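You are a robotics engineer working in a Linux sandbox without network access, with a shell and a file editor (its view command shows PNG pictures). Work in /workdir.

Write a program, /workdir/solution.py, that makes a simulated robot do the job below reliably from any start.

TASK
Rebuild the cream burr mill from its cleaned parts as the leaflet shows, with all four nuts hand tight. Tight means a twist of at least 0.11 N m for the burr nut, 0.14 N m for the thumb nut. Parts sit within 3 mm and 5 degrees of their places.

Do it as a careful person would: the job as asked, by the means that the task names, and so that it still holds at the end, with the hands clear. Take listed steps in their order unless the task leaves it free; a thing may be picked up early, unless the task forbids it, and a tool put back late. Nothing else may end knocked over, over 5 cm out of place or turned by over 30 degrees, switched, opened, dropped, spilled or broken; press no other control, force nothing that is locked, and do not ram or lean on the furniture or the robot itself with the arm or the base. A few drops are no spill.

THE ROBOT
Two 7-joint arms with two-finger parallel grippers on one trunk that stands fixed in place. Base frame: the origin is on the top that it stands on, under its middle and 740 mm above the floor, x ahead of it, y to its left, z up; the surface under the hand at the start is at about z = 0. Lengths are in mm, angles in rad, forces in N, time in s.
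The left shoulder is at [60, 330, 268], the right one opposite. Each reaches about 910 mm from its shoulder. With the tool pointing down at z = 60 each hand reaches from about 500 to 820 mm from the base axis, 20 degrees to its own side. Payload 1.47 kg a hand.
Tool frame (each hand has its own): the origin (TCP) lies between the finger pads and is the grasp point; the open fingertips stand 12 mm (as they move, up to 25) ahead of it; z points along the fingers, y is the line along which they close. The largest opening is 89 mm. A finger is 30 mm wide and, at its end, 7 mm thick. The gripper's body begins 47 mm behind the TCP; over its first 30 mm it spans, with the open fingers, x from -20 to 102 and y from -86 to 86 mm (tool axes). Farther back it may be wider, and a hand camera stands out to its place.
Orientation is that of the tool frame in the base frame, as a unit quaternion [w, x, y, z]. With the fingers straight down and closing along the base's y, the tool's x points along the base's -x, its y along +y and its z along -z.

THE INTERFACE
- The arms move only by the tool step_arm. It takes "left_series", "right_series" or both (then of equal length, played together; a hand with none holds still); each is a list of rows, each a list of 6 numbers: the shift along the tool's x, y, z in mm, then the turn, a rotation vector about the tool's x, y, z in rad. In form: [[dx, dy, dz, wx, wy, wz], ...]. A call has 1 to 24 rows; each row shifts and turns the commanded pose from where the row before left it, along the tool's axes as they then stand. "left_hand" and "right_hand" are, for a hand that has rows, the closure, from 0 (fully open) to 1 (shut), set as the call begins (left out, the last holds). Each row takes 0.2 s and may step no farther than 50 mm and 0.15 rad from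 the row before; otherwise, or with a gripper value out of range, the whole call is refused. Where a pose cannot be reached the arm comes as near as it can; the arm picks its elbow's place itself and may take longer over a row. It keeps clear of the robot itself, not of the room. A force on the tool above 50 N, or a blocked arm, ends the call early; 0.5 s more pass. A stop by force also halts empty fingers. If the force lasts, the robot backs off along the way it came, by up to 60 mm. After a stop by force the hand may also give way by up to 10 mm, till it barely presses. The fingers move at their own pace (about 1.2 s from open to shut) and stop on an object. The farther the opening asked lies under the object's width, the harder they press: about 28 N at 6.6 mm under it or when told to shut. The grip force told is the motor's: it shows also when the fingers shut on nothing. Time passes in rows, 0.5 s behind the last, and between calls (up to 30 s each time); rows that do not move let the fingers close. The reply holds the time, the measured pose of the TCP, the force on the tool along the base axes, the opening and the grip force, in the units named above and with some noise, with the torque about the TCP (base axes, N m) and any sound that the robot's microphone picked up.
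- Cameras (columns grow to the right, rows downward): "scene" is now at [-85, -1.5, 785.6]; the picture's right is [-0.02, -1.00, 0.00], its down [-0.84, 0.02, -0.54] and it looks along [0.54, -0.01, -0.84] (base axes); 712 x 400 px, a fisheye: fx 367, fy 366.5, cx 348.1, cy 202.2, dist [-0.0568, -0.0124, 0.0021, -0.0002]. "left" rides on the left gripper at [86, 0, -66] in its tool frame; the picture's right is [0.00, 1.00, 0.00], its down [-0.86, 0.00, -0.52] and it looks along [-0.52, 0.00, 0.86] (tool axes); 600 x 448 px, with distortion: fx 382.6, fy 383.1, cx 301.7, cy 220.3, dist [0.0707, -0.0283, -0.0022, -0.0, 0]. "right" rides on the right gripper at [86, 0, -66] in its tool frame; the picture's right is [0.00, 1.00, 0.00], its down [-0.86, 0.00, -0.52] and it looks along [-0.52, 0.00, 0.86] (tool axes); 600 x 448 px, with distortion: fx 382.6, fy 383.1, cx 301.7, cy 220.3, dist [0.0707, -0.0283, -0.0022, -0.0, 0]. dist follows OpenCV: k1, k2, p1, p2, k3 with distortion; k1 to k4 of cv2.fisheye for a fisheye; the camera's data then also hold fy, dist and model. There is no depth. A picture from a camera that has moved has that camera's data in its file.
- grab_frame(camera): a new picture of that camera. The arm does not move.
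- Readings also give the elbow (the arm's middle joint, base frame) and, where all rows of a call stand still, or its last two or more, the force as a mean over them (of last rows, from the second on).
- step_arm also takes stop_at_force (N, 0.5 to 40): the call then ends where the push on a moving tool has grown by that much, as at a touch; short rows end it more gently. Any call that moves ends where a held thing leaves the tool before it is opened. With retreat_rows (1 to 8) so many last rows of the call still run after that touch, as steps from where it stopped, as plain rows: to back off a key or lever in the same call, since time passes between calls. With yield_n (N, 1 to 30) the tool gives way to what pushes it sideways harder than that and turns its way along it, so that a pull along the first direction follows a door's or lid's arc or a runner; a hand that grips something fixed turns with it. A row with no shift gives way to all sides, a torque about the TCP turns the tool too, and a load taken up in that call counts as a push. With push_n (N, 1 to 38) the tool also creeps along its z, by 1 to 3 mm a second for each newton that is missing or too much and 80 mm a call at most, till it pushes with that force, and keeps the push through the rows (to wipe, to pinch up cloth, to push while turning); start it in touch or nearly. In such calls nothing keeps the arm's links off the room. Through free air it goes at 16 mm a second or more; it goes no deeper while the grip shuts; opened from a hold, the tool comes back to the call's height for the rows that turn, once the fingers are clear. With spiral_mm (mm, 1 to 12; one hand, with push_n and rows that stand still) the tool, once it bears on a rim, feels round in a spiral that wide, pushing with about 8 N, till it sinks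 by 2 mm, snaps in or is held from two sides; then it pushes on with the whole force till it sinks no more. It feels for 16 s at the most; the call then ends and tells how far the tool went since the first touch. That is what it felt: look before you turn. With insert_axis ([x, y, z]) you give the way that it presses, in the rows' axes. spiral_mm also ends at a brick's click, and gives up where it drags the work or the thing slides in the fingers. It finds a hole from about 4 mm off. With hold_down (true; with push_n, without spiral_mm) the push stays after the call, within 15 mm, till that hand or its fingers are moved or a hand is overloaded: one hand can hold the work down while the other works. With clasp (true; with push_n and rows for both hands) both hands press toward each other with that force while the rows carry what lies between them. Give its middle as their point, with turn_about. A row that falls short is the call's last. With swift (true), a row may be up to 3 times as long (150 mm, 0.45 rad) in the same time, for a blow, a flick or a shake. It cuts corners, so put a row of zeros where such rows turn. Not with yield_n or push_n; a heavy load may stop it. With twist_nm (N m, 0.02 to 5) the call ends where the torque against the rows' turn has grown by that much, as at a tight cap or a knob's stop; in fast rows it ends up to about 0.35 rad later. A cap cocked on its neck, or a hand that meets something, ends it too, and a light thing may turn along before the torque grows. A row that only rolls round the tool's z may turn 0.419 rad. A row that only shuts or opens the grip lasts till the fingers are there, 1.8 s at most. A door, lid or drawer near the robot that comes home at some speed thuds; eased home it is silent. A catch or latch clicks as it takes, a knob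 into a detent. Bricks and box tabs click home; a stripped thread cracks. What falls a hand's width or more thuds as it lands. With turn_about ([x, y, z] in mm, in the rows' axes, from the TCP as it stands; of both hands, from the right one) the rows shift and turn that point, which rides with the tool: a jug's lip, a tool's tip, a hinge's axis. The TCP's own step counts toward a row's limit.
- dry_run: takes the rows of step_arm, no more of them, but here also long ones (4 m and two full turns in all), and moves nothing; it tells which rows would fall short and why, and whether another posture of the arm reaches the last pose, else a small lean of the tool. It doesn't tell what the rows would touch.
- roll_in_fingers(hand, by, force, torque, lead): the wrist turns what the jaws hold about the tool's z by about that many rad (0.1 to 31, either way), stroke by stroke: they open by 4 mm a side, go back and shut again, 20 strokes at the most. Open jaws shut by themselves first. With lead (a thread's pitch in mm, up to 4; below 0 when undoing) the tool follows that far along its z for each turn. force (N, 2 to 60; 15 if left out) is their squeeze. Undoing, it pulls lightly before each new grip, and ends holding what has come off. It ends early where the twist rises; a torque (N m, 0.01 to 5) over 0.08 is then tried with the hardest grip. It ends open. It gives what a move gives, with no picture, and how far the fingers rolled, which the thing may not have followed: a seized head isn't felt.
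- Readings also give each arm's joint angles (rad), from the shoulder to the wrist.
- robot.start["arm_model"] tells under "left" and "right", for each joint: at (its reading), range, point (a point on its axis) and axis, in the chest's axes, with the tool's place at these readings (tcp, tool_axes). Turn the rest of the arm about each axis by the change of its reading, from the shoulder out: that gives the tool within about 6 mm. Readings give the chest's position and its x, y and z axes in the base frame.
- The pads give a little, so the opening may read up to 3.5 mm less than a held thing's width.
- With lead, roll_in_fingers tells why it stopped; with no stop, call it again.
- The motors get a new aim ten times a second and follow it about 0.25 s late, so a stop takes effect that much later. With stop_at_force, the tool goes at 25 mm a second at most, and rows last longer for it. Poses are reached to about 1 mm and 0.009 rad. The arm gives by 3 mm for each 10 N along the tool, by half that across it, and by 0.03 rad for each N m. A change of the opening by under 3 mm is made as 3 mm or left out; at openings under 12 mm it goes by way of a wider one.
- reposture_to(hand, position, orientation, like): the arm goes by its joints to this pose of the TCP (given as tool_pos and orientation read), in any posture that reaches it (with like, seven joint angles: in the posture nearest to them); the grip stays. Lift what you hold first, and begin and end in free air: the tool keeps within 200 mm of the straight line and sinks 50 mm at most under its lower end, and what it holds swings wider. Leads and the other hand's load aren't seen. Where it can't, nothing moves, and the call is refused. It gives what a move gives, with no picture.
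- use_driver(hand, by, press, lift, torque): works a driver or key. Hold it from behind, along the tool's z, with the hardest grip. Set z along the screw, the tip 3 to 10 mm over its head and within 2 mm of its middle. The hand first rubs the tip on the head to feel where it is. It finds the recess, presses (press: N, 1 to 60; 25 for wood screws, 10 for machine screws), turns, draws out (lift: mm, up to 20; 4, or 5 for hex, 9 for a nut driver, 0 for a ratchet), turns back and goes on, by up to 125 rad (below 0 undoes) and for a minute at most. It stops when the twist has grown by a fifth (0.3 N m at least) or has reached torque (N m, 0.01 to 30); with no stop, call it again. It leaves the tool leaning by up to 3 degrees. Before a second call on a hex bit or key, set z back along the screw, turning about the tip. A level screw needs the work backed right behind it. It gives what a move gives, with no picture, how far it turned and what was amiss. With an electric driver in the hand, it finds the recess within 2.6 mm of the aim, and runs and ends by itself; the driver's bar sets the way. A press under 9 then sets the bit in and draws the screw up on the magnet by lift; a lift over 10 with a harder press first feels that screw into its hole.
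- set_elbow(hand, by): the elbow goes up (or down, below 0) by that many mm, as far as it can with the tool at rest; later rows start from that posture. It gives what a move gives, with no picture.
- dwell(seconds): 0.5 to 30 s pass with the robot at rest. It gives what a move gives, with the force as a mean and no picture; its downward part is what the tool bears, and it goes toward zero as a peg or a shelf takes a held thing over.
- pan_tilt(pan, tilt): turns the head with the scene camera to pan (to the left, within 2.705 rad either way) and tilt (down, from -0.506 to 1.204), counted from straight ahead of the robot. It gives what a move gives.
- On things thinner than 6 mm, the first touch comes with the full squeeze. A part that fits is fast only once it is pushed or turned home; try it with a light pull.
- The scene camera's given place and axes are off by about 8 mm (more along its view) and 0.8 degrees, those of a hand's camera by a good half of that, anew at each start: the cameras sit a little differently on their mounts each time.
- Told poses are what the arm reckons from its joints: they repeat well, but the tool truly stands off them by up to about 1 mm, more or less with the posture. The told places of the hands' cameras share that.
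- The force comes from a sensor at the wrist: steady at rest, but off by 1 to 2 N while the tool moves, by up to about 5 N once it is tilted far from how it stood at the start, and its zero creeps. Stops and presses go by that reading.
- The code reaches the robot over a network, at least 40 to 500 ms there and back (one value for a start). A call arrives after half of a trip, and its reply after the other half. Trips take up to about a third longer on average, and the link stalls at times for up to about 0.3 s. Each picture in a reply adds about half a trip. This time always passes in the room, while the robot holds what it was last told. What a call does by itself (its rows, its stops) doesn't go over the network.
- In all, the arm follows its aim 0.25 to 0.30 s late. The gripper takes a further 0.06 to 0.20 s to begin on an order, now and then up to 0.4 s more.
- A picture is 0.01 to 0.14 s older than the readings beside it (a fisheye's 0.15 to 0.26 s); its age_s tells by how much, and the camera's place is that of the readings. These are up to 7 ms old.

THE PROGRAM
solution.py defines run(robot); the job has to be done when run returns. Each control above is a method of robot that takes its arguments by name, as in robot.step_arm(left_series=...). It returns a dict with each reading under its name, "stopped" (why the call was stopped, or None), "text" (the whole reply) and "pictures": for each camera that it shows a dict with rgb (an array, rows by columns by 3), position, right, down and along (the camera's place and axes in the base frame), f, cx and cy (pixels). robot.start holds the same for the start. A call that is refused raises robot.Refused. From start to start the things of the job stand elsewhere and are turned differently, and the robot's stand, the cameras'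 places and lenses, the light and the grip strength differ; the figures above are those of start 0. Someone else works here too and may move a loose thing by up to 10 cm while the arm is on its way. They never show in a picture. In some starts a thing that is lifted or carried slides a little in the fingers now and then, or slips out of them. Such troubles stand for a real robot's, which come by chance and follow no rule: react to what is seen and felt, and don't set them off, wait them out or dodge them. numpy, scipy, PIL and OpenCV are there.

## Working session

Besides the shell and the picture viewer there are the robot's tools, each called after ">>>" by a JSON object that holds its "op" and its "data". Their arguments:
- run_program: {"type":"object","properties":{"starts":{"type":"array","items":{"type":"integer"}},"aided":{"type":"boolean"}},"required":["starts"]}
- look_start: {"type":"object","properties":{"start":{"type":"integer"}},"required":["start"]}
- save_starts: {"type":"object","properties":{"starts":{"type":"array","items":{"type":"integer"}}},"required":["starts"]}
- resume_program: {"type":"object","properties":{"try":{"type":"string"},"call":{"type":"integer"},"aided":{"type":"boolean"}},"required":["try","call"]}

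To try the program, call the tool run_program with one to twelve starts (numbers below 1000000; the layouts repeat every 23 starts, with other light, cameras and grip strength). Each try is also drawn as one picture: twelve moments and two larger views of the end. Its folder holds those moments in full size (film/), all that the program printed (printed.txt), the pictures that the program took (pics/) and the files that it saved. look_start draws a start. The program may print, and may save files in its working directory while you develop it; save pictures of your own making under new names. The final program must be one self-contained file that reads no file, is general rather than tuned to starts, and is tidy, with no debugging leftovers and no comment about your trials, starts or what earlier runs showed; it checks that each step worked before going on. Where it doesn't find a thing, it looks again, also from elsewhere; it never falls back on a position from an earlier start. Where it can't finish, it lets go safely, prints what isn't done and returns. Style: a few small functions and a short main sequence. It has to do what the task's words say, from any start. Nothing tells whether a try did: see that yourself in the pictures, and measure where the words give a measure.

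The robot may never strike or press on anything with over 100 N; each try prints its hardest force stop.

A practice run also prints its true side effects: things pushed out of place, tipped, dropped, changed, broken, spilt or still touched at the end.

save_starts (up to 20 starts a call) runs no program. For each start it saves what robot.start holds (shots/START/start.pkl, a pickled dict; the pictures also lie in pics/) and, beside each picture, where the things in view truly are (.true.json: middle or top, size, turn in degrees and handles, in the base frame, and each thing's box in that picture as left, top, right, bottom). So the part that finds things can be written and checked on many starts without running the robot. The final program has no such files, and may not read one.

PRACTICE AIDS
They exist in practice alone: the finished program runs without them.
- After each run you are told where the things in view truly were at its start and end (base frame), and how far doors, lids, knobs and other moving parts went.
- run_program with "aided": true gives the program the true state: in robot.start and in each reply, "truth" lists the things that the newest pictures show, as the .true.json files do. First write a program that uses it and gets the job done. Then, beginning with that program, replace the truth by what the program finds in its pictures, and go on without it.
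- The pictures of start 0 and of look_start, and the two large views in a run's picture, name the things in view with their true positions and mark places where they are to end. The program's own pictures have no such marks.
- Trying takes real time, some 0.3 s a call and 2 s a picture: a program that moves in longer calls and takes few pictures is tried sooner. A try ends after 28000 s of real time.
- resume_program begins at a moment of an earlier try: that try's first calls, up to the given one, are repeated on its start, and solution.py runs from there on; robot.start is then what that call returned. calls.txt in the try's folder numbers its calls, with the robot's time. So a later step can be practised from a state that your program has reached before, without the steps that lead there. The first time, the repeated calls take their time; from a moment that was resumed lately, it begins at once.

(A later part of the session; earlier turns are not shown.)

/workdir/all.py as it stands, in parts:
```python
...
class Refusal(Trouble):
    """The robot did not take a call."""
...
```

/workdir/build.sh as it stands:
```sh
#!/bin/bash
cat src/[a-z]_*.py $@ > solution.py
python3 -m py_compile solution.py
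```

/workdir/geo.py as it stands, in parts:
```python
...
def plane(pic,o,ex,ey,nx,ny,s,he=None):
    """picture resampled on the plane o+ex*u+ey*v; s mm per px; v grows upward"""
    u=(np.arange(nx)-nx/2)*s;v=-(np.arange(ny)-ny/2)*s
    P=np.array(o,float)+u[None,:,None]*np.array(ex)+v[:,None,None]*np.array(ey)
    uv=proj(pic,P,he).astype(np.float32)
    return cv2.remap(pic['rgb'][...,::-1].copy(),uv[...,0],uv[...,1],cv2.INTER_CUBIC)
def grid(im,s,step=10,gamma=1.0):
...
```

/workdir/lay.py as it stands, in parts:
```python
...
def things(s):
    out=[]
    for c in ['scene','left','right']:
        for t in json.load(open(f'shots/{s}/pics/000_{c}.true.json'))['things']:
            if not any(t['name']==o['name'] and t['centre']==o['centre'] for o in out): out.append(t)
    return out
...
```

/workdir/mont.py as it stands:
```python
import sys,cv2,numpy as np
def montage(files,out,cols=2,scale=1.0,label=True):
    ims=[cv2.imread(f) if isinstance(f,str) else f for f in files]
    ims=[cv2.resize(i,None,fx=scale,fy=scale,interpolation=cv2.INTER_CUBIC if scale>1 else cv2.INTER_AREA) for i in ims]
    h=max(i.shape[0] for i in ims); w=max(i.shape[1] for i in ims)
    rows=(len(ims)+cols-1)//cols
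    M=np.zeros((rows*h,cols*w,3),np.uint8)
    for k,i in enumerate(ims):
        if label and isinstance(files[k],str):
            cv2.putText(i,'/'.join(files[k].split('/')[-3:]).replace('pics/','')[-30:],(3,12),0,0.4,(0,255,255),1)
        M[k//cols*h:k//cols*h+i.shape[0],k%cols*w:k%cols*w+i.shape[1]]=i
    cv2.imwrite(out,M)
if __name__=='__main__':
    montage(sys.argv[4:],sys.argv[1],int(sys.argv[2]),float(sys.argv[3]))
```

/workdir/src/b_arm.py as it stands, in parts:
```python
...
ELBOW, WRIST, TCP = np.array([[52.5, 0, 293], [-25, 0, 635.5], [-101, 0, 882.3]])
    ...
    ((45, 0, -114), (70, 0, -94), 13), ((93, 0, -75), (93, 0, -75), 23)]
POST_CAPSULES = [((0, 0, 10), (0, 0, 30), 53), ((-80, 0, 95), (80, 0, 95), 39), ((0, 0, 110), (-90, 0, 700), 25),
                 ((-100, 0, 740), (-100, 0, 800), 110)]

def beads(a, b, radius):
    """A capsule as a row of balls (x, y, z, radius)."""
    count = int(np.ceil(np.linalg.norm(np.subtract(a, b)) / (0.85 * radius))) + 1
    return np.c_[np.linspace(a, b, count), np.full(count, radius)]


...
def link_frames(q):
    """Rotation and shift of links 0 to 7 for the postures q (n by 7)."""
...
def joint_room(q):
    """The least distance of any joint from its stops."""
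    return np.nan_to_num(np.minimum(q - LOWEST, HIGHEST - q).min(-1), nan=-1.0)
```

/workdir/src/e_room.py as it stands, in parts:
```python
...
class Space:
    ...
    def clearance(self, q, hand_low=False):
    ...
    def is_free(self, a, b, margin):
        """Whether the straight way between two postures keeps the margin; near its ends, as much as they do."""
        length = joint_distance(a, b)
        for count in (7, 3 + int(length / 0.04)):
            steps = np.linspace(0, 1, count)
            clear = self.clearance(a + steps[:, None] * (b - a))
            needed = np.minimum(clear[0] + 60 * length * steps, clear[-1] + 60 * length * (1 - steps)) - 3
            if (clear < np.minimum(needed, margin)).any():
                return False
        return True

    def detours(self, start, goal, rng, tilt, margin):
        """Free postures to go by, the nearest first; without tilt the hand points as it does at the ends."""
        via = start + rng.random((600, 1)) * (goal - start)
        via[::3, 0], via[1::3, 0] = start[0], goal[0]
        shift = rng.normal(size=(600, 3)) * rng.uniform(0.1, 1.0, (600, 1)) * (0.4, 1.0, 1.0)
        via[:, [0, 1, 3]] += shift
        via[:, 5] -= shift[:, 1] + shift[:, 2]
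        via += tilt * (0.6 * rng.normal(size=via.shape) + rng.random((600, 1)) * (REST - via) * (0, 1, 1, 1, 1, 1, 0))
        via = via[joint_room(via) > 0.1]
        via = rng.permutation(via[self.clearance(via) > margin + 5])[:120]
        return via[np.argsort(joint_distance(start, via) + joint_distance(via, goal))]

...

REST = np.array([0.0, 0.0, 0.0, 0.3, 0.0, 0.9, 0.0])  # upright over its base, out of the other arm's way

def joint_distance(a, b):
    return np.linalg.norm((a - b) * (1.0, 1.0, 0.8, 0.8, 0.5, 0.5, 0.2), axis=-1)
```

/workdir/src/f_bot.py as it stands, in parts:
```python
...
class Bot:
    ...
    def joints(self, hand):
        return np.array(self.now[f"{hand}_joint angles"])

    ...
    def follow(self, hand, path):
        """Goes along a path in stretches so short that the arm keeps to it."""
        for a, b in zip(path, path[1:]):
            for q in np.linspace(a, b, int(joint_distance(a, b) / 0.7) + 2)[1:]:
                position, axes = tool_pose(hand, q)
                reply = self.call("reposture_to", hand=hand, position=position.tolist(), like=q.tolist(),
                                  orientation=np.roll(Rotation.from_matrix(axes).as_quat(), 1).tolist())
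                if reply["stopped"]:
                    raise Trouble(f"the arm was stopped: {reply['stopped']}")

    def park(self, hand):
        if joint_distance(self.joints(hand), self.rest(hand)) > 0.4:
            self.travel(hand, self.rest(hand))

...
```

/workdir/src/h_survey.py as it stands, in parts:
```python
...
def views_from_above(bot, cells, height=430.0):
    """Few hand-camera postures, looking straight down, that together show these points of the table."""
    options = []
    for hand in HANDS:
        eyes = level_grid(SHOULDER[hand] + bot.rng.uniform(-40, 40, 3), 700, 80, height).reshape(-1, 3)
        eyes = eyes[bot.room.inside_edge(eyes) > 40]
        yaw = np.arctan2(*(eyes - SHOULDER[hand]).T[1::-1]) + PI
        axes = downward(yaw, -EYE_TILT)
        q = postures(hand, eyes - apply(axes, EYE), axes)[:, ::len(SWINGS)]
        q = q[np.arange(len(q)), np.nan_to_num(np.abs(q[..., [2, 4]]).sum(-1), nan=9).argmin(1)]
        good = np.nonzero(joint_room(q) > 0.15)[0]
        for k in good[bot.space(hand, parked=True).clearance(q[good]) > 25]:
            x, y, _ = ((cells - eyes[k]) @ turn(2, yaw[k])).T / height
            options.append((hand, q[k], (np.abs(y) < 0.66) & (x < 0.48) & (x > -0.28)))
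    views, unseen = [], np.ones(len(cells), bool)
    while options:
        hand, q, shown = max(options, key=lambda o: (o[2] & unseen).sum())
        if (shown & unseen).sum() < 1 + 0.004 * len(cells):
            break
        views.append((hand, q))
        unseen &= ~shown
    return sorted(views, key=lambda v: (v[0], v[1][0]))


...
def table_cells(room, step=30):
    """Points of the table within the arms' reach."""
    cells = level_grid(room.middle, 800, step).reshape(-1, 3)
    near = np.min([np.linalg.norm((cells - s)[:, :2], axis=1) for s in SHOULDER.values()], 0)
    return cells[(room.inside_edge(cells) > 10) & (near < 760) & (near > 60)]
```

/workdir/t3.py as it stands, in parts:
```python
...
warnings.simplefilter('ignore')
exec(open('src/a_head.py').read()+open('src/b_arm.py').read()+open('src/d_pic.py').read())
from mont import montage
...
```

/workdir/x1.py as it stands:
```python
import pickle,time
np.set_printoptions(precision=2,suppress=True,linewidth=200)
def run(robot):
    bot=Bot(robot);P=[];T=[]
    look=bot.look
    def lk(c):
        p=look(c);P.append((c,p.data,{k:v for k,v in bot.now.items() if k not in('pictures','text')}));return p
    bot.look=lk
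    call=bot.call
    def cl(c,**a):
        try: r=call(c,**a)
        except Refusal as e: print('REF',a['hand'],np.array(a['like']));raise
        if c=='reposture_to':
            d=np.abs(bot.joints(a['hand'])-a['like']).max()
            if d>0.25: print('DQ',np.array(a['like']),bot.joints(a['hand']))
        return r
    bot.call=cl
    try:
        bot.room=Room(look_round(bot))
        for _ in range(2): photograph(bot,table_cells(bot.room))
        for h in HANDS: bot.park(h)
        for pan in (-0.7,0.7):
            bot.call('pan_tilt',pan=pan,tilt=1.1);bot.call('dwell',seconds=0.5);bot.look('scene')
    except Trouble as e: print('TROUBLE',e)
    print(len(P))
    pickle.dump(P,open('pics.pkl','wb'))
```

View /workdir/v/a.png

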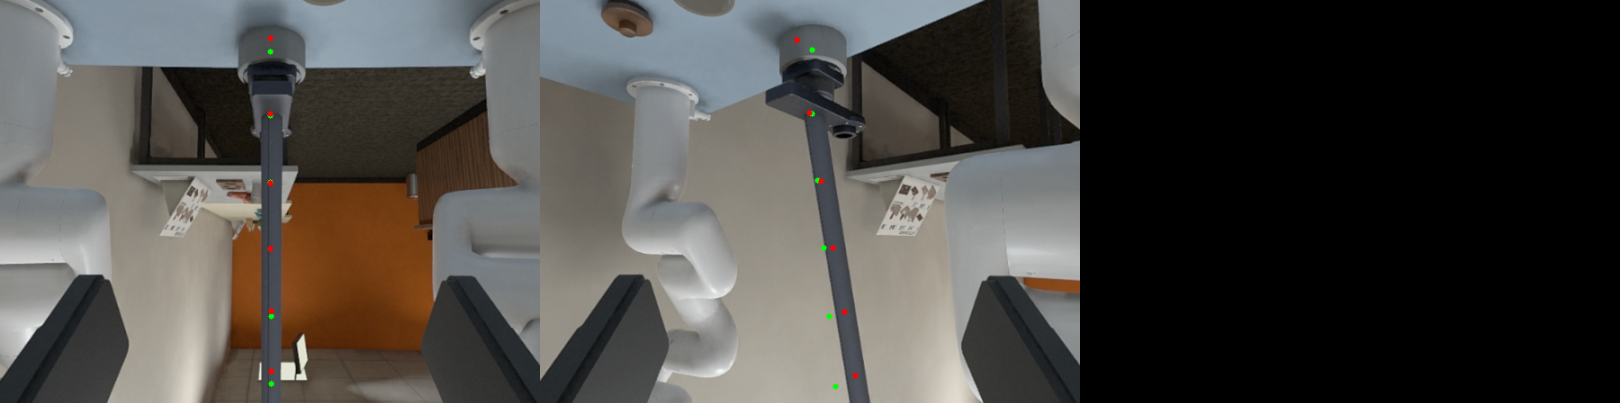

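```bash
cd /workdir; python3 - <<'EOF'
from geo import *
from mont import montage
P=pickle.load(open('runs/009_start14/pics.pkl','rb'))
S=pickle.load(open('runs/011_start5/pics.pkl','rb'))
ims=[grid(plane(P[1][1],[0,-20,60],[1,0,0],[0,0,1],560,320,0.5),0.5,20,0.6),grid(plane(P[0][1],[80,0,60],[0,1,0],[0,0,1],560,320,0.5),0.5,20,0.6)]
ims+=[grid(plane(S[k][1],[0,0,100],[1,0,0],[0,1,0],560,320,0.5),0.5,20,0.6) for k in (-3,-2)]
montage(ims,'v/a.png',2,1.0)
EOF
```

```text
(no output)
```

View /workdir/v/a.png

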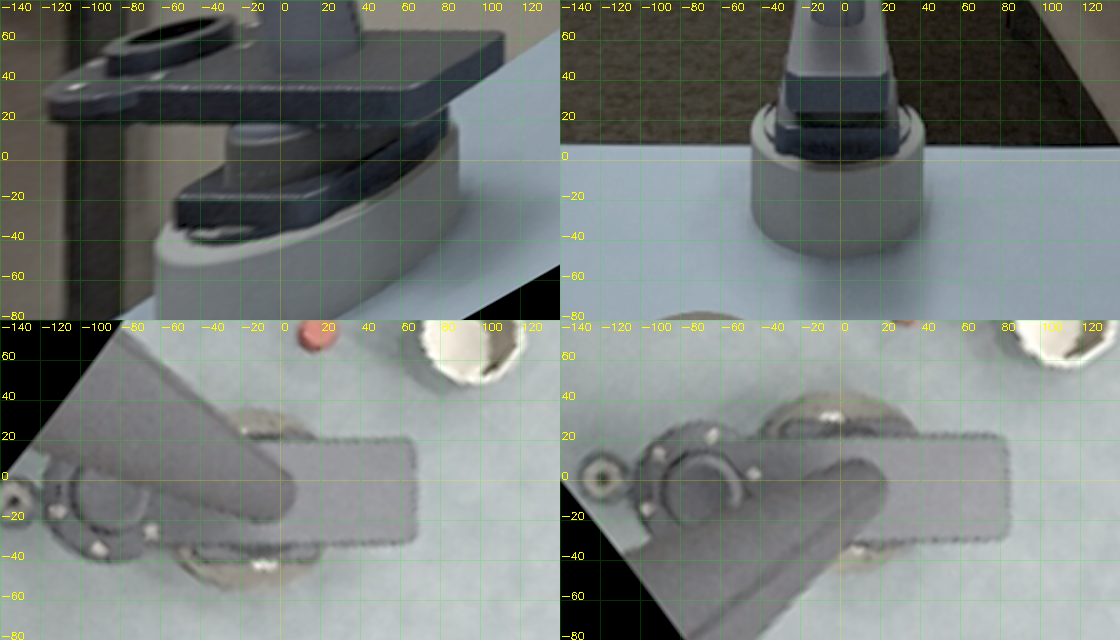

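```bash
cd /workdir
python3 - <<'EOF'
s=open('src/b_arm.py').read()
i=s.index('POST_CAPSULES');j=s.index('def beads')
s=s[:i]+'''POST_CAPSULES = [((0, 0, 10), (0, 0, 25), 53), ((-35, 0, 62), (35, 0, 62), 30), ((5, 0, 110), (-170, 0, 730), 22),
                 ((-150, 0, 790), (-150, 0, 790), 110)] + [((-98, y, 92), (64, y, 92), 14) for y in (-18, 0, 18)]


'''+s[j:]
s+='''def wrist_out(q):
    """How far the wrist stands from the base's axis; close over it the robot finds other postures than asked."""
    flat = q.reshape(-1, 7)
    rot, shift = link_frames(np.nan_to_num(flat))
    return np.linalg.norm((rot[:, 4] @ WRIST + shift[:, 4])[:, :2], axis=1).reshape(q.shape[:-1])


'''
open('src/b_arm.py','w').write(s)
s=open('src/e_room.py').read()
s=s.replace("        via = via[joint_room(via) > 0.1]\n","        via = via[(joint_room(via) > 0.1) & (wrist_out(via) > 100)]\n")
s=s.replace("            clear = self.clearance(a + steps[:, None] * (b - a))\n","            way = a + steps[:, None] * (b - a)\n            clear = np.minimum(self.clearance(way), wrist_out(way) - 50)\n")
s=s.replace("REST = np.array([0.0, 0.0, 0.0, 0.3, 0.0, 0.9, 0.0])  # upright over its base, out of the other arm's way","REST = np.array([0.0, -0.3, 0.0, 1.1, 0.0, 0.5, 0.0])  # raised over its base, out of the other arm's way")
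open('src/e_room.py','w').write(s)
s=open('src/f_bot.py').read()
s=s.replace('''{reply['stopped']}")

''','''{reply['stopped']}")
                if joint_distance(self.joints(hand), q) > 0.9:
                    raise Refusal("the arm took another posture")

''')
open('src/f_bot.py','w').write(s)
s=open('src/h_survey.py').read()
s=s.replace("good = np.nonzero(joint_room(q) > 0.15)[0]","good = np.nonzero((joint_room(q) > 0.15) & (wrist_out(q) > 110) & (np.abs(q[:, 0]) < 2.1))[0]")
s=s.replace("clearance(q[good]) > 25]","clearance(q[good]) > 35]")
s=s.replace("(near < 760) & (near > 60)]","(near < 760) & (near > 60) & (cells[:, 0] > -220)]")
open('src/h_survey.py','w').write(s)
s=open('x1.py').read().replace('d>0.25','d>0.4')
open('x1.py','w').write(s)
EOF
python3 t4.py && ./build.sh x1.py
```

```text
0 [array([22.6]), array([74.8])] 10 24 0.3
1 [array([103.2]), array([71.])] 11 25 0.2
2 [array([47.4]), array([33.4])] 11 30 0.3
3 [array([23.6]), array([18.6])] 11 25 0.2
4 [array([11.]), array([71.1])] 12 29 0.6
5 [array([93.8]), array([40.9])] 11 25 0.3
6 [array([68.4]), array([99.5])] 12 28 0.1
7 [array([19.8]), array([11.1])] 13 32 0.4
8 [array([118.8]), array([12.])] 11 23 0.2
9 [array([51.9]), array([22.6])] 10 24 0.2
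10 [array([69.9]), array([96.3])] 12 26 0.2
11 [array([16.7]), array([62.4])] 13 28 0.6
```

>>> {"op": "run_program", "data": {"starts": [12,13,14,15,16,17,18,19,20,21,22], "aided": true}}

```text
start 12: the program ran to its end; ended at 133 s after 110 calls; force stops 0; side effects: none; picture: runs/014_start12/film.png
truly, at the start (base frame, mm): burr mill middle [433.0, 129.0, 86.0], turned -94.0 degrees; dosing cup middle [539.0, 389.0, 26.0], turned -16.0 degrees; chute middle [329.0, 595.0, 17.0], turned -122.0 degrees; sweeper wheel middle [302.0, 269.0, 7.0], turned -46.0 degrees; cone burr middle [483.0, 502.0, 10.0], turned 18.0 degrees; burr carrier middle [329.0, -52.0, 8.0], turned -129.0 degrees; ring burr middle [184.0, -88.0, 11.0], turned -159.0 degrees; bean tube middle [396.0, 425.0, 35.0], turned -28.0 degrees; bean tube stopper middle [149.0, 255.0, 15.0], turned 21.0 degrees; burr nut middle [215.0, 220.0, 9.0], turned -8.0 degrees; thumb nut middle [280.0, -208.0, 13.0], turned -57.0 degrees; thumb nut middle [279.0, -259.0, 13.0], turned -140.0 degrees; thumb nut middle [143.0, 31.0, 13.0], turned 3.0 degrees; leaflet middle [570.0, -253.0, 133.0], turned -89.0 degrees
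truly, at the end (base frame, mm): burr mill middle [433.0, 129.0, 86.0], turned -94.0 degrees; dosing cup middle [539.0, 389.0, 26.0], turned -16.0 degrees; chute middle [329.0, 595.0, 17.0], turned -122.0 degrees; sweeper wheel middle [302.0, 269.0, 7.0], turned -46.0 degrees; cone burr middle [483.0, 502.0, 10.0], turned 18.0 degrees; burr carrier middle [329.0, -52.0, 8.0], turned -129.0 degrees; ring burr middle [184.0, -88.0, 11.0], turned -159.0 degrees; spacer middle [102.0, -146.0, 8.0], turned 78.0 degrees; spacer middle [132.0, -210.0, 8.0], turned 7.0 degrees; bean tube middle [396.0, 425.0, 35.0], turned -28.0 degrees; bean tube stopper middle [149.0, 255.0, 15.0], turned 21.0 degrees; burr nut middle [215.0, 220.0, 9.0], turned -8.0 degrees; thumb nut middle [280.0, -208.0, 13.0], turned -57.0 degrees; thumb nut middle [279.0, -259.0, 13.0], turned -140.0 degrees; thumb nut middle [143.0, 31.0, 13.0], turned 3.0 degrees
32

start 13: the program ran to its end; ended at 141 s after 107 calls; force stops 0; side effects: none; picture: runs/014_start13/film.png
truly, at the start (base frame, mm): burr mill middle [393.0, -231.0, 86.0], turned -91.0 degrees; dosing cup middle [192.0, -205.0, 26.0], turned -90.0 degrees; chute middle [88.0, -175.0, 17.0], turned -100.0 degrees; sweeper wheel middle [223.0, -54.0, 7.0], turned -70.0 degrees; cone burr middle [153.0, 204.0, 10.0], turned -3.0 degrees; burr carrier middle [340.0, -376.0, 8.0], turned 87.0 degrees; spacer middle [445.0, -124.0, 8.0], turned 70.0 degrees; spacer middle [451.0, -500.0, 8.0], turned 5.0 degrees; spacer middle [292.0, -636.0, 8.0], turned -122.0 degrees; bean tube middle [360.0, 80.0, 35.0], turned 63.0 degrees; bean tube stopper middle [394.0, 205.0, 15.0], turned 35.0 degrees; burr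 nut middle [318.0, -122.0, 9.0], turned 73.0 degrees; thumb nut middle [337.0, -518.0, 13.0], turned -37.0 degrees; thumb nut middle [351.0, -700.0, 13.0], turned -106.0 degrees; thumb nut middle [459.0, -372.0, 13.0], turned 70.0 degrees; leaflet middle [631.0, -555.0, 133.0], turned -80.0 degrees
truly, at the end (base frame, mm): burr mill middle [393.0, -231.0, 86.0], turned -91.0 degrees; dosing cup middle [192.0, -205.0, 26.0], turned -90.0 degrees; chute middle [88.0, -175.0, 17.0], turned -100.0 degrees; sweeper wheel middle [223.0, -54.0, 7.0], turned -70.0 degrees; cone burr middle [153.0, 204.0, 10.0], turned -3.0 degrees; burr carrier middle [340.0, -376.0, 8.0], turned 87.0 degrees; spacer middle [451.0, -500.0, 8.0], turned 5.0 degrees; spacer middle [292.0, -636.0, 8.0], turned -122.0 degrees; bean tube middle [360.0, 80.0, 35.0], turned 63.0 degrees; bean tube stopper middle [394.0, 205.0, 15.0], turned 35.0 degrees; burr nut middle [318.0, -122.0, 9.0], turned 73.0 degrees; thumb nut middle [337.0, -518.0, 13.0], turned -37.0 degrees; thumb nut middle [351.0, -700.0, 13.0], turned -106.0 degrees; thumb nut middle [459.0, -372.0, 13.0], turned 70.0 degrees
32

start 14: the program ran to its end; ended at 148 s after 108 calls; force stops 0; side effects: none; picture: runs/014_start14/film.png
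truly, at the start (base frame, mm): burr mill middle [454.0, -161.0, 86.0], turned -76.0 degrees; dosing cup middle [233.0, -149.0, 26.0], turned -47.0 degrees; chute middle [492.0, -36.0, 17.0], turned -103.0 degrees; sweeper wheel middle [268.0, 42.0, 7.0], turned 113.0 degrees; cone burr middle [326.0, 178.0, 10.0], turned -86.0 degrees; burr carrier middle [211.0, -287.0, 8.0], turned -75.0 degrees; spacer middle [541.0, -289.0, 8.0], turned -136.0 degrees; bean tube middle [214.0, -47.0, 35.0], turned -111.0 degrees; bean tube stopper middle [204.0, 136.0, 15.0], turned -107.0 degrees; burr nut middle [386.0, 25.0, 9.0], turned -129.0 degrees; thumb nut middle [395.0, -351.0, 13.0], turned -117.0 degrees; thumb nut middle [451.0, -306.0, 13.0], turned 11.0 degrees; thumb nut middle [435.0, -448.0, 13.0], turned -48.0 degrees; leaflet middle [638.0, -569.0, 133.0], turned -90.0 degrees
truly, at the end (base frame, mm): burr mill middle [454.0, -161.0, 86.0], turned -76.0 degrees; dosing cup middle [233.0, -149.0, 26.0], turned -47.0 degrees; chute middle [492.0, -36.0, 17.0], turned -103.0 degrees; sweeper wheel middle [268.0, 42.0, 7.0], turned 113.0 degrees; cone burr middle [326.0, 178.0, 10.0], turned -86.0 degrees; burr carrier middle [211.0, -287.0, 8.0], turned -75.0 degrees; ring burr middle [188.0, -402.0, 11.0], turned -113.0 degrees; spacer middle [167.0, -572.0, 8.0], turned 16.0 degrees; spacer middle [541.0, -289.0, 8.0], turned -136.0 degrees; spacer middle [298.0, -309.0, 8.0], turned -141.0 degrees; bean tube middle [214.0, -47.0, 35.0], turned -111.0 degrees; bean tube stopper middle [204.0, 136.0, 15.0], turned -107.0 degrees; burr nut middle [386.0, 25.0, 9.0], turned -129.0 degrees; thumb nut middle [395.0, -351.0, 13.0], turned -117.0 degrees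; thumb nut middle [451.0, -306.0, 13.0], turned 11.0 degrees; thumb nut middle [435.0, -448.0, 13.0], turned -48.0 degrees
31

start 15: the program ran to its end; ended at 161 s after 104 calls; force stops 0; side effects: none; picture: runs/014_start15/film.png
truly, at the start (base frame, mm): burr mill middle [315.0, -141.0, 86.0], turned -42.0 degrees; dosing cup middle [-52.0, 121.0, 26.0], turned -54.0 degrees; chute middle [88.0, -197.0, 17.0], turned -33.0 degrees; sweeper wheel middle [461.0, 9.0, 7.0], turned -43.0 degrees; cone burr middle [169.0, 71.0, 10.0], turned -35.0 degrees; burr carrier middle [492.0, -150.0, 8.0], turned -47.0 degrees; ring burr middle [226.0, -300.0, 11.0], turned 15.0 degrees; spacer middle [447.0, -304.0, 8.0], turned -62.0 degrees; spacer middle [485.0, -251.0, 8.0], turned -100.0 degrees; spacer middle [489.0, -348.0, 8.0], turned 47.0 degrees; bean tube middle [48.0, 139.0, 35.0], turned -61.0 degrees; bean tube stopper middle [-29.0, -160.0, 15.0], turned 75.0 degrees; burr nut middle [105.0, -19.0, 9.0], turned -46.0 degrees; thumb nut middle [377.0, -267.0, 13.0], turned -177.0 degrees; thumb nut middle [534.0, -270.0, 13.0], turned -14.0 degrees; thumb nut middle [356.0, -377.0, 13.0], turned -70.0 degrees
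truly, at the end (base frame, mm): burr mill middle [315.0, -141.0, 86.0], turned -42.0 degrees; dosing cup middle [-52.0, 121.0, 26.0], turned -54.0 degrees; chute middle [88.0, -197.0, 17.0], turned -33.0 degrees; sweeper wheel middle [461.0, 9.0, 7.0], turned -43.0 degrees; cone burr middle [169.0, 71.0, 10.0], turned -35.0 degrees; burr carrier middle [492.0, -150.0, 8.0], turned -47.0 degrees; ring burr middle [226.0, -300.0, 11.0], turned 15.0 degrees; bean tube middle [48.0, 139.0, 35.0], turned -61.0 degrees; bean tube stopper middle [-29.0, -160.0, 15.0], turned 75.0 degrees; burr nut middle [105.0, -19.0, 9.0], turned -46.0 degrees; thumb nut middle [377.0, -267.0, 13.0], turned -177.0 degrees; thumb nut middle [534.0, -270.0, 13.0], turned -14.0 degrees; thumb nut middle [356.0, -377.0, 13.0], turned -70.0 degrees
33

start 16: the program ran to its end; ended at 166 s after 110 calls; force stops 0; side effects: none; picture: runs/014_start16/film.png
truly, at the start (base frame, mm): burr mill middle [416.0, 114.0, 86.0], turned -146.0 degrees; dosing cup middle [241.0, 166.0, 26.0], turned 97.0 degrees; chute middle [550.0, 425.0, 17.0], turned -104.0 degrees; sweeper wheel middle [118.0, 226.0, 7.0], turned -70.0 degrees; cone burr middle [216.0, 256.0, 10.0], turned 102.0 degrees; burr carrier middle [404.0, -314.0, 8.0], turned -114.0 degrees; ring burr middle [252.0, 63.0, 11.0], turned -54.0 degrees; spacer middle [481.0, -187.0, 8.0], turned -140.0 degrees; bean tube stopper middle [293.0, 349.0, 15.0], turned -166.0 degrees; burr nut middle [416.0, 455.0, 9.0], turned 112.0 degrees; thumb nut middle [417.0, -86.0, 13.0], turned 8.0 degrees; thumb nut middle [118.0, -141.0, 13.0], turned 165.0 degrees; thumb nut middle [244.0, -222.0, 13.0], turned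 -153.0 degrees; leaflet middle [649.0, -213.0, 133.0], turned -91.0 degrees
truly, at the end (base frame, mm): burr mill middle [416.0, 114.0, 86.0], turned -146.0 degrees; dosing cup middle [241.0, 166.0, 26.0], turned 97.0 degrees; chute middle [550.0, 425.0, 17.0], turned -104.0 degrees; sweeper wheel middle [118.0, 226.0, 7.0], turned -70.0 degrees; cone burr middle [216.0, 256.0, 10.0], turned 102.0 degrees; burr carrier middle [404.0, -314.0, 8.0], turned -114.0 degrees; ring burr middle [252.0, 63.0, 11.0], turned -54.0 degrees; spacer middle [100.0, -39.0, 8.0], turned -177.0 degrees; spacer middle [241.0, -104.0, 8.0], turned -145.0 degrees; bean tube stopper middle [293.0, 349.0, 15.0], turned -166.0 degrees; thumb nut middle [417.0, -86.0, 13.0], turned 8.0 degrees; thumb nut middle [118.0, -141.0, 13.0], turned 165.0 degrees; thumb nut middle [244.0, -222.0, 13.0], turned -153.0 degrees
DQ [ 1.32 -0.02 -0.    1.99 -0.    0.63 -0.  ] [ 0.78 -0.02  0.53  1.99  0.02  0.62 -0.02]
32

start 17: the program ran to its end; ended at 141 s after 114 calls; force stops 0; side effects: none; picture: runs/014_start17/film.png
truly, at the start (base frame, mm): burr mill middle [400.0, 148.0, 86.0], turned -76.0 degrees; dosing cup middle [337.0, 586.0, 26.0], turned 54.0 degrees; chute middle [227.0, 200.0, 17.0], turned -145.0 degrees; sweeper wheel middle [402.0, 11.0, 7.0], turned -32.0 degrees; cone burr middle [409.0, 442.0, 10.0], turned -62.0 degrees; burr carrier middle [206.0, 22.0, 8.0], turned 94.0 degrees; ring burr middle [337.0, -216.0, 11.0], turned -88.0 degrees; spacer middle [411.0, -272.0, 8.0], turned 18.0 degrees; bean tube middle [391.0, 347.0, 35.0], turned 165.0 degrees; bean tube stopper middle [291.0, 350.0, 15.0], turned -87.0 degrees;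 burr nut middle [158.0, 184.0, 9.0], turned 10.0 degrees; thumb nut middle [221.0, -186.0, 13.0], turned -117.0 degrees; thumb nut middle [84.0, -133.0, 13.0], turned -172.0 degrees; thumb nut middle [399.0, -176.0, 13.0], turned 153.0 degrees; leaflet middle [638.0, -196.0, 133.0], turned -85.0 degrees
truly, at the end (base frame, mm): burr mill middle [400.0, 148.0, 86.0], turned -76.0 degrees; dosing cup middle [337.0, 586.0, 26.0], turned 54.0 degrees; chute middle [227.0, 200.0, 17.0], turned -145.0 degrees; sweeper wheel middle [402.0, 11.0, 7.0], turned -32.0 degrees; cone burr middle [409.0, 442.0, 10.0], turned -62.0 degrees; burr carrier middle [206.0, 22.0, 8.0], turned 94.0 degrees; ring burr middle [337.0, -216.0, 11.0], turned -88.0 degrees; spacer middle [411.0, -272.0, 8.0], turned 18.0 degrees; spacer middle [202.0, -311.0, 8.0], turned 36.0 degrees; bean tube middle [391.0, 347.0, 35.0], turned 165.0 degrees; bean tube stopper middle [291.0, 350.0, 15.0], turned -87.0 degrees; burr nut middle [158.0, 184.0, 9.0], turned 10.0 degrees; thumb nut middle [221.0, -186.0, 13.0], turned -117.0 degrees; thumb nut middle [84.0, -133.0, 13.0], turned -172.0 degrees; thumb nut middle [399.0, -176.0, 13.0], turned 153.0 degrees
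31

start 18: the program ran to its end; ended at 43 s after 34 calls; force stops 0; side effects: none; picture: runs/014_start18/film.png
truly, at the start (base frame, mm): burr mill middle [303.0, -32.0, 86.0], turned 50.0 degrees; dosing cup middle [153.0, -49.0, 26.0], turned 130.0 degrees; chute middle [125.0, -139.0, 17.0], turned 54.0 degrees; sweeper wheel middle [438.0, -228.0, 7.0], turned -110.0 degrees; cone burr middle [26.0, 227.0, 10.0], turned 76.0 degrees; burr carrier middle [203.0, -285.0, 8.0], turned -119.0 degrees; ring burr middle [516.0, -355.0, 11.0], turned -118.0 degrees; spacer middle [433.0, -482.0, 8.0], turned 93.0 degrees; bean tube middle [135.0, 56.0, 35.0], turned 137.0 degrees; bean tube stopper middle [101.0, 192.0, 15.0], turned 39.0 degrees; burr nut middle [43.0, -176.0, 9.0], turned 93.0 degrees; thumb nut middle [545.0, -514.0, 13.0], turned -10.0 degrees; thumb nut middle [319.0, -412.0, 13.0], turned -167.0 degrees; thumb nut middle [307.0, -243.0, 13.0], turned -39.0 degrees; leaflet middle [695.0, -145.0, 133.0], turned -48.0 degrees
truly, at the end (base frame, mm): burr mill middle [303.0, -32.0, 86.0], turned 50.0 degrees; dosing cup middle [153.0, -49.0, 26.0], turned 130.0 degrees; chute middle [125.0, -139.0, 17.0], turned 54.0 degrees; sweeper wheel middle [438.0, -228.0, 7.0], turned -110.0 degrees; cone burr middle [26.0, 227.0, 10.0], turned 76.0 degrees; burr carrier middle [203.0, -285.0, 8.0], turned -119.0 degrees; spacer middle [83.0, -207.0, 8.0], turned 148.0 degrees; spacer middle [393.0, -183.0, 8.0], turned -8.0 degrees; bean tube middle [135.0, 56.0, 35.0], turned 137.0 degrees; bean tube stopper middle [101.0, 192.0, 15.0], turned 39.0 degrees; burr nut middle [43.0, -176.0, 9.0], turned 93.0 degrees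; thumb nut middle [307.0, -243.0, 13.0], turned -39.0 degrees
REF left [ 1.12 -0.3   0.    1.1   0.    0.5   0.  ]
REF left [ 1.12 -0.3   0.    1.1   0.    0.5   0.  ]
REF left [ 1.12 -0.3   0.    1.1   0.    0.5   0.  ]
TROUBLE the robot takes no way there
8

start 19: the program ran to its end; ended at 147 s after 108 calls; force stops 0; side effects: none; picture: runs/014_start19/film.png
truly, at the start (base frame, mm): burr mill middle [421.0, 147.0, 86.0], turned 105.0 degrees; dosing cup middle [167.0, 232.0, 26.0], turned 0.0 degrees; chute middle [340.0, 382.0, 17.0], turned -111.0 degrees; sweeper wheel middle [513.0, 309.0, 7.0], turned -146.0 degrees; cone burr middle [273.0, 385.0, 10.0], turned -92.0 degrees; burr carrier middle [339.0, -85.0, 8.0], turned -93.0 degrees; ring burr middle [313.0, -302.0, 11.0], turned 95.0 degrees; bean tube middle [256.0, 515.0, 35.0], turned -80.0 degrees; burr nut middle [440.0, 259.0, 9.0], turned 169.0 degrees; thumb nut middle [251.0, -175.0, 13.0], turned -130.0 degrees; thumb nut middle [230.0, -20.0, 13.0], turned 179.0 degrees; thumb nut middle [438.0, -235.0, 13.0], turned -54.0 degrees; leaflet middle [589.0, -167.0, 133.0], turned -92.0 degrees
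truly, at the end (base frame, mm): burr mill middle [421.0, 147.0, 86.0], turned 105.0 degrees; dosing cup middle [167.0, 232.0, 26.0], turned 0.0 degrees; chute middle [340.0, 382.0, 17.0], turned -111.0 degrees; sweeper wheel middle [513.0, 309.0, 7.0], turned -146.0 degrees; cone burr middle [273.0, 385.0, 10.0], turned -92.0 degrees; burr carrier middle [339.0, -85.0, 8.0], turned -93.0 degrees; ring burr middle [313.0, -302.0, 11.0], turned 95.0 degrees; spacer middle [185.0, -132.0, 8.0], turned -149.0 degrees; spacer middle [163.0, 22.0, 8.0], turned 44.0 degrees; bean tube middle [256.0, 515.0, 35.0], turned -80.0 degrees; thumb nut middle [251.0, -175.0, 13.0], turned -130.0 degrees; thumb nut middle [230.0, -20.0, 13.0], turned 179.0 degrees; thumb nut middle [438.0, -235.0, 13.0], turned -54.0 degrees
31

start 20: the program ran to its end; ended at 160 s after 107 calls; force stops 0; side effects: none; picture: runs/014_start20/film.png
truly, at the start (base frame, mm): burr mill middle [378.0, 95.0, 86.0], turned -83.0 degrees; dosing cup middle [410.0, 274.0, 26.0], turned -128.0 degrees; chute middle [305.0, 339.0, 17.0], turned -131.0 degrees; sweeper wheel middle [308.0, 258.0, 7.0], turned 171.0 degrees; cone burr middle [327.0, 499.0, 10.0], turned 166.0 degrees; burr carrier middle [144.0, -16.0, 8.0], turned 91.0 degrees; ring burr middle [422.0, -224.0, 11.0], turned 5.0 degrees; spacer middle [391.0, -123.0, 8.0], turned -6.0 degrees; bean tube middle [118.0, 239.0, 35.0], turned -99.0 degrees; bean tube stopper middle [212.0, 457.0, 15.0], turned -121.0 degrees; burr nut middle [518.0, 366.0, 9.0], turned 63.0 degrees; thumb nut middle [157.0, -283.0, 13.0], turned 27.0 degrees; thumb nut middle [221.0, -162.0, 13.0], turned 63.0 degrees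; thumb nut middle [254.0, -236.0, 13.0], turned -174.0 degrees; leaflet middle [636.0, -197.0, 133.0], turned -86.0 degrees
truly, at the end (base frame, mm): burr mill middle [378.0, 95.0, 86.0], turned -83.0 degrees; dosing cup middle [410.0, 274.0, 26.0], turned -128.0 degrees; chute middle [305.0, 339.0, 17.0], turned -131.0 degrees; sweeper wheel middle [308.0, 258.0, 7.0], turned 171.0 degrees; cone burr middle [327.0, 499.0, 10.0], turned 166.0 degrees; burr carrier middle [144.0, -16.0, 8.0], turned 91.0 degrees; ring burr middle [422.0, -224.0, 11.0], turned 5.0 degrees; spacer middle [221.0, -116.0, 8.0], turned 65.0 degrees; bean tube middle [118.0, 239.0, 35.0], turned -99.0 degrees; bean tube stopper middle [212.0, 457.0, 15.0], turned -121.0 degrees; thumb nut middle [157.0, -283.0, 13.0], turned 27.0 degrees; thumb nut middle [221.0, -162.0, 13.0], turned 63.0 degrees; thumb nut middle [254.0, -236.0, 13.0], turned -174.0 degrees
31

start 21: the program ran to its end; ended at 164 s after 99 calls; force stops 0; side effects: none; picture: runs/014_start21/film.png
truly, at the start (base frame, mm): burr mill middle [493.0, 145.0, 86.0], turned -25.0 degrees; dosing cup middle [371.0, 308.0, 26.0], turned 80.0 degrees; chute middle [155.0, 74.0, 17.0], turned 40.0 degrees; sweeper wheel middle [556.0, 323.0, 7.0], turned -140.0 degrees; cone burr middle [240.0, 156.0, 10.0], turned 82.0 degrees; burr carrier middle [264.0, -81.0, 8.0], turned -136.0 degrees; ring burr middle [327.0, -211.0, 11.0], turned 155.0 degrees; spacer middle [290.0, 253.0, 8.0], turned -179.0 degrees; spacer middle [407.0, -331.0, 8.0], turned -7.0 degrees; bean tube middle [279.0, 365.0, 35.0], turned 135.0 degrees; bean tube stopper middle [297.0, 463.0, 15.0], turned -24.0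 degrees; burr nut middle [261.0, 45.0, 9.0], turned -87.0 degrees; thumb nut middle [150.0, -75.0, 13.0], turned -158.0 degrees; thumb nut middle [479.0, -236.0, 13.0], turned 72.0 degrees; thumb nut middle [442.0, -180.0, 13.0], turned 69.0 degrees; leaflet middle [621.0, -235.0, 133.0], turned -93.0 degrees
truly, at the end (base frame, mm): burr mill middle [493.0, 145.0, 86.0], turned -25.0 degrees; dosing cup middle [371.0, 308.0, 26.0], turned 80.0 degrees; chute middle [155.0, 74.0, 17.0], turned 40.0 degrees; sweeper wheel middle [556.0, 323.0, 7.0], turned -140.0 degrees; cone burr middle [240.0, 156.0, 10.0], turned 82.0 degrees; burr carrier middle [264.0, -81.0, 8.0], turned -136.0 degrees; ring burr middle [327.0, -211.0, 11.0], turned 155.0 degrees; spacer middle [176.0, -143.0, 8.0], turned -75.0 degrees; spacer middle [407.0, -331.0, 8.0], turned -7.0 degrees; bean tube middle [279.0, 365.0, 35.0], turned 135.0 degrees; bean tube stopper middle [297.0, 463.0, 15.0], turned -24.0 degrees; burr nut middle [261.0, 45.0, 9.0], turned -87.0 degrees; thumb nut middle [150.0, -75.0, 13.0], turned -158.0 degrees; thumb nut middle [479.0, -236.0, 13.0], turned 72.0 degrees; thumb nut middle [442.0, -180.0, 13.0], turned 69.0 degrees
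27

start 22: the program ran to its end; ended at 177 s after 116 calls; force stops 0; side effects: none; picture: runs/014_start22/film.png
truly, at the start (base frame, mm): burr mill middle [187.0, -201.0, 86.0], turned 90.0 degrees; dosing cup middle [278.0, 230.0, 26.0], turned 83.0 degrees; chute middle [183.0, 124.0, 17.0], turned -14.0 degrees; sweeper wheel middle [363.0, -92.0, 7.0], turned 64.0 degrees; cone burr middle [474.0, 34.0, 10.0], turned -64.0 degrees; burr carrier middle [182.0, -48.0, 8.0], turned -132.0 degrees; ring burr middle [340.0, -196.0, 11.0], turned 140.0 degrees; spacer middle [379.0, -407.0, 8.0], turned -113.0 degrees; bean tube middle [439.0, 458.0, 35.0], turned 38.0 degrees; bean tube stopper middle [540.0, 147.0, 15.0], turned -54.0 degrees; burr nut middle [365.0, 7.0, 9.0], turned 85.0 degrees; thumb nut middle [410.0, -288.0, 13.0], turned -106.0 degrees; thumb nut middle [351.0, -334.0, 13.0], turned -140.0 degrees; leaflet middle [616.0, -366.0, 133.0], turned -91.0 degrees
truly, at the end (base frame, mm): burr mill middle [187.0, -201.0, 86.0], turned 90.0 degrees; dosing cup middle [278.0, 230.0, 26.0], turned 83.0 degrees; chute middle [183.0, 124.0, 17.0], turned -14.0 degrees; sweeper wheel middle [363.0, -92.0, 7.0], turned 64.0 degrees; cone burr middle [474.0, 34.0, 10.0], turned -64.0 degrees; burr carrier middle [182.0, -48.0, 8.0], turned -132.0 degrees; ring burr middle [340.0, -196.0, 11.0], turned 140.0 degrees; spacer middle [379.0, -407.0, 8.0], turned -113.0 degrees; spacer middle [273.0, -358.0, 8.0], turned 70.0 degrees; bean tube middle [439.0, 458.0, 35.0], turned 38.0 degrees; bean tube stopper middle [540.0, 147.0, 15.0], turned -54.0 degrees; burr nut middle [365.0, 7.0, 9.0], turned 85.0 degrees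; thumb nut middle [215.0, -395.0, 13.0], turned 104.0 degrees; thumb nut middle [410.0, -288.0, 13.0], turned -106.0 degrees; thumb nut middle [351.0, -334.0, 13.0], turned -140.0 degrees
32
```

```bash
cd /workdir
sed -i 's/^REST = np.array(\[0.0, -0.3, 0.0, 1.1, 0.0, 0.5, 0.0\])/REST = np.array([0.0, -0.3, 0.0, 1.1, 0.0, -0.5, 0.0])/' src/e_room.py
cat > db.py <<'EOF'
import pickle,os,numpy as np
SURV={s:f'runs/{"011" if s==5 else "012" if s<12 else "014"}_start{s}/pics.pkl' for s in range(23)}
if os.path.exists('db.pkl'): DB=pickle.load(open('db.pkl','rb'))
else:
    from lay import things
    DB={}
    for s in range(23):
        T=things(s)
        for c,p,n in pickle.load(open(SURV[s],'rb')):
            for t in n.get('truth') or []:
                if not any(t['name']==o['name'] and np.abs(np.subtract(t['centre'],o['centre'])).max()<3 for o in T): T.append(t)
        DB[s]=T
    pickle.dump(DB,open('db.pkl','wb'))
def mill_pose(T):
    m=[t for t in T if t['name']=='burr mill'][0];a=np.radians(m['yaw'])
    return np.array([m['centre'][0]-33*np.sin(a),m['centre'][1]+33*np.cos(a),0]),a
if __name__=='__main__':
    for s in DB: print(s,len(DB[s]),end='; ')
    print([t for t in DB[2] if t['name']=='leaflet'])
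EOF
python3 db.py; python3 - <<'EOF'
from geo import *
from mont import montage
from db import *
ims=[]
for s in (5,12,19):
    L=[t for t in DB[s] if t['name']=='leaflet'][0];a=np.radians(L['yaw']);c=np.array(L['centre'][:2]+[0.]);ex=np.array([np.cos(a),np.sin(a),0]);ey=np.cross([0,0,1],ex)
    P=[p for k,p,n in pickle.load(open(SURV[s],'rb')) if k!='scene']
    P.sort(key=lambda p:np.linalg.norm((p['position']-c)[:2]))
    for p in P[:3]: ims.append(grid(plane(p,c,ex,ey,560,360,1.0),1.0,50))
montage(ims,'v/a.png',3,0.9)
EOF
```

```text
0 17; 1 17; 2 17; 3 17; 4 17; 5 17; 6 17; 7 17; 8 17; 9 17; 10 17; 11 17; 12 17; 13 17; 14 17; 15 17; 16 17; 17 17; 18 17; 19 17; 20 17; 21 17; 22 17; [{'name': 'leaflet', 'centre': [583.0, -607.0, 133.0], 'size': [420.0, 193.0, 265.0], 'yaw': -93.0, 'tilt': 0, 'foot_top_z': [0.0, 265.0], 'box': [340, 14, 484, 134]}]
```

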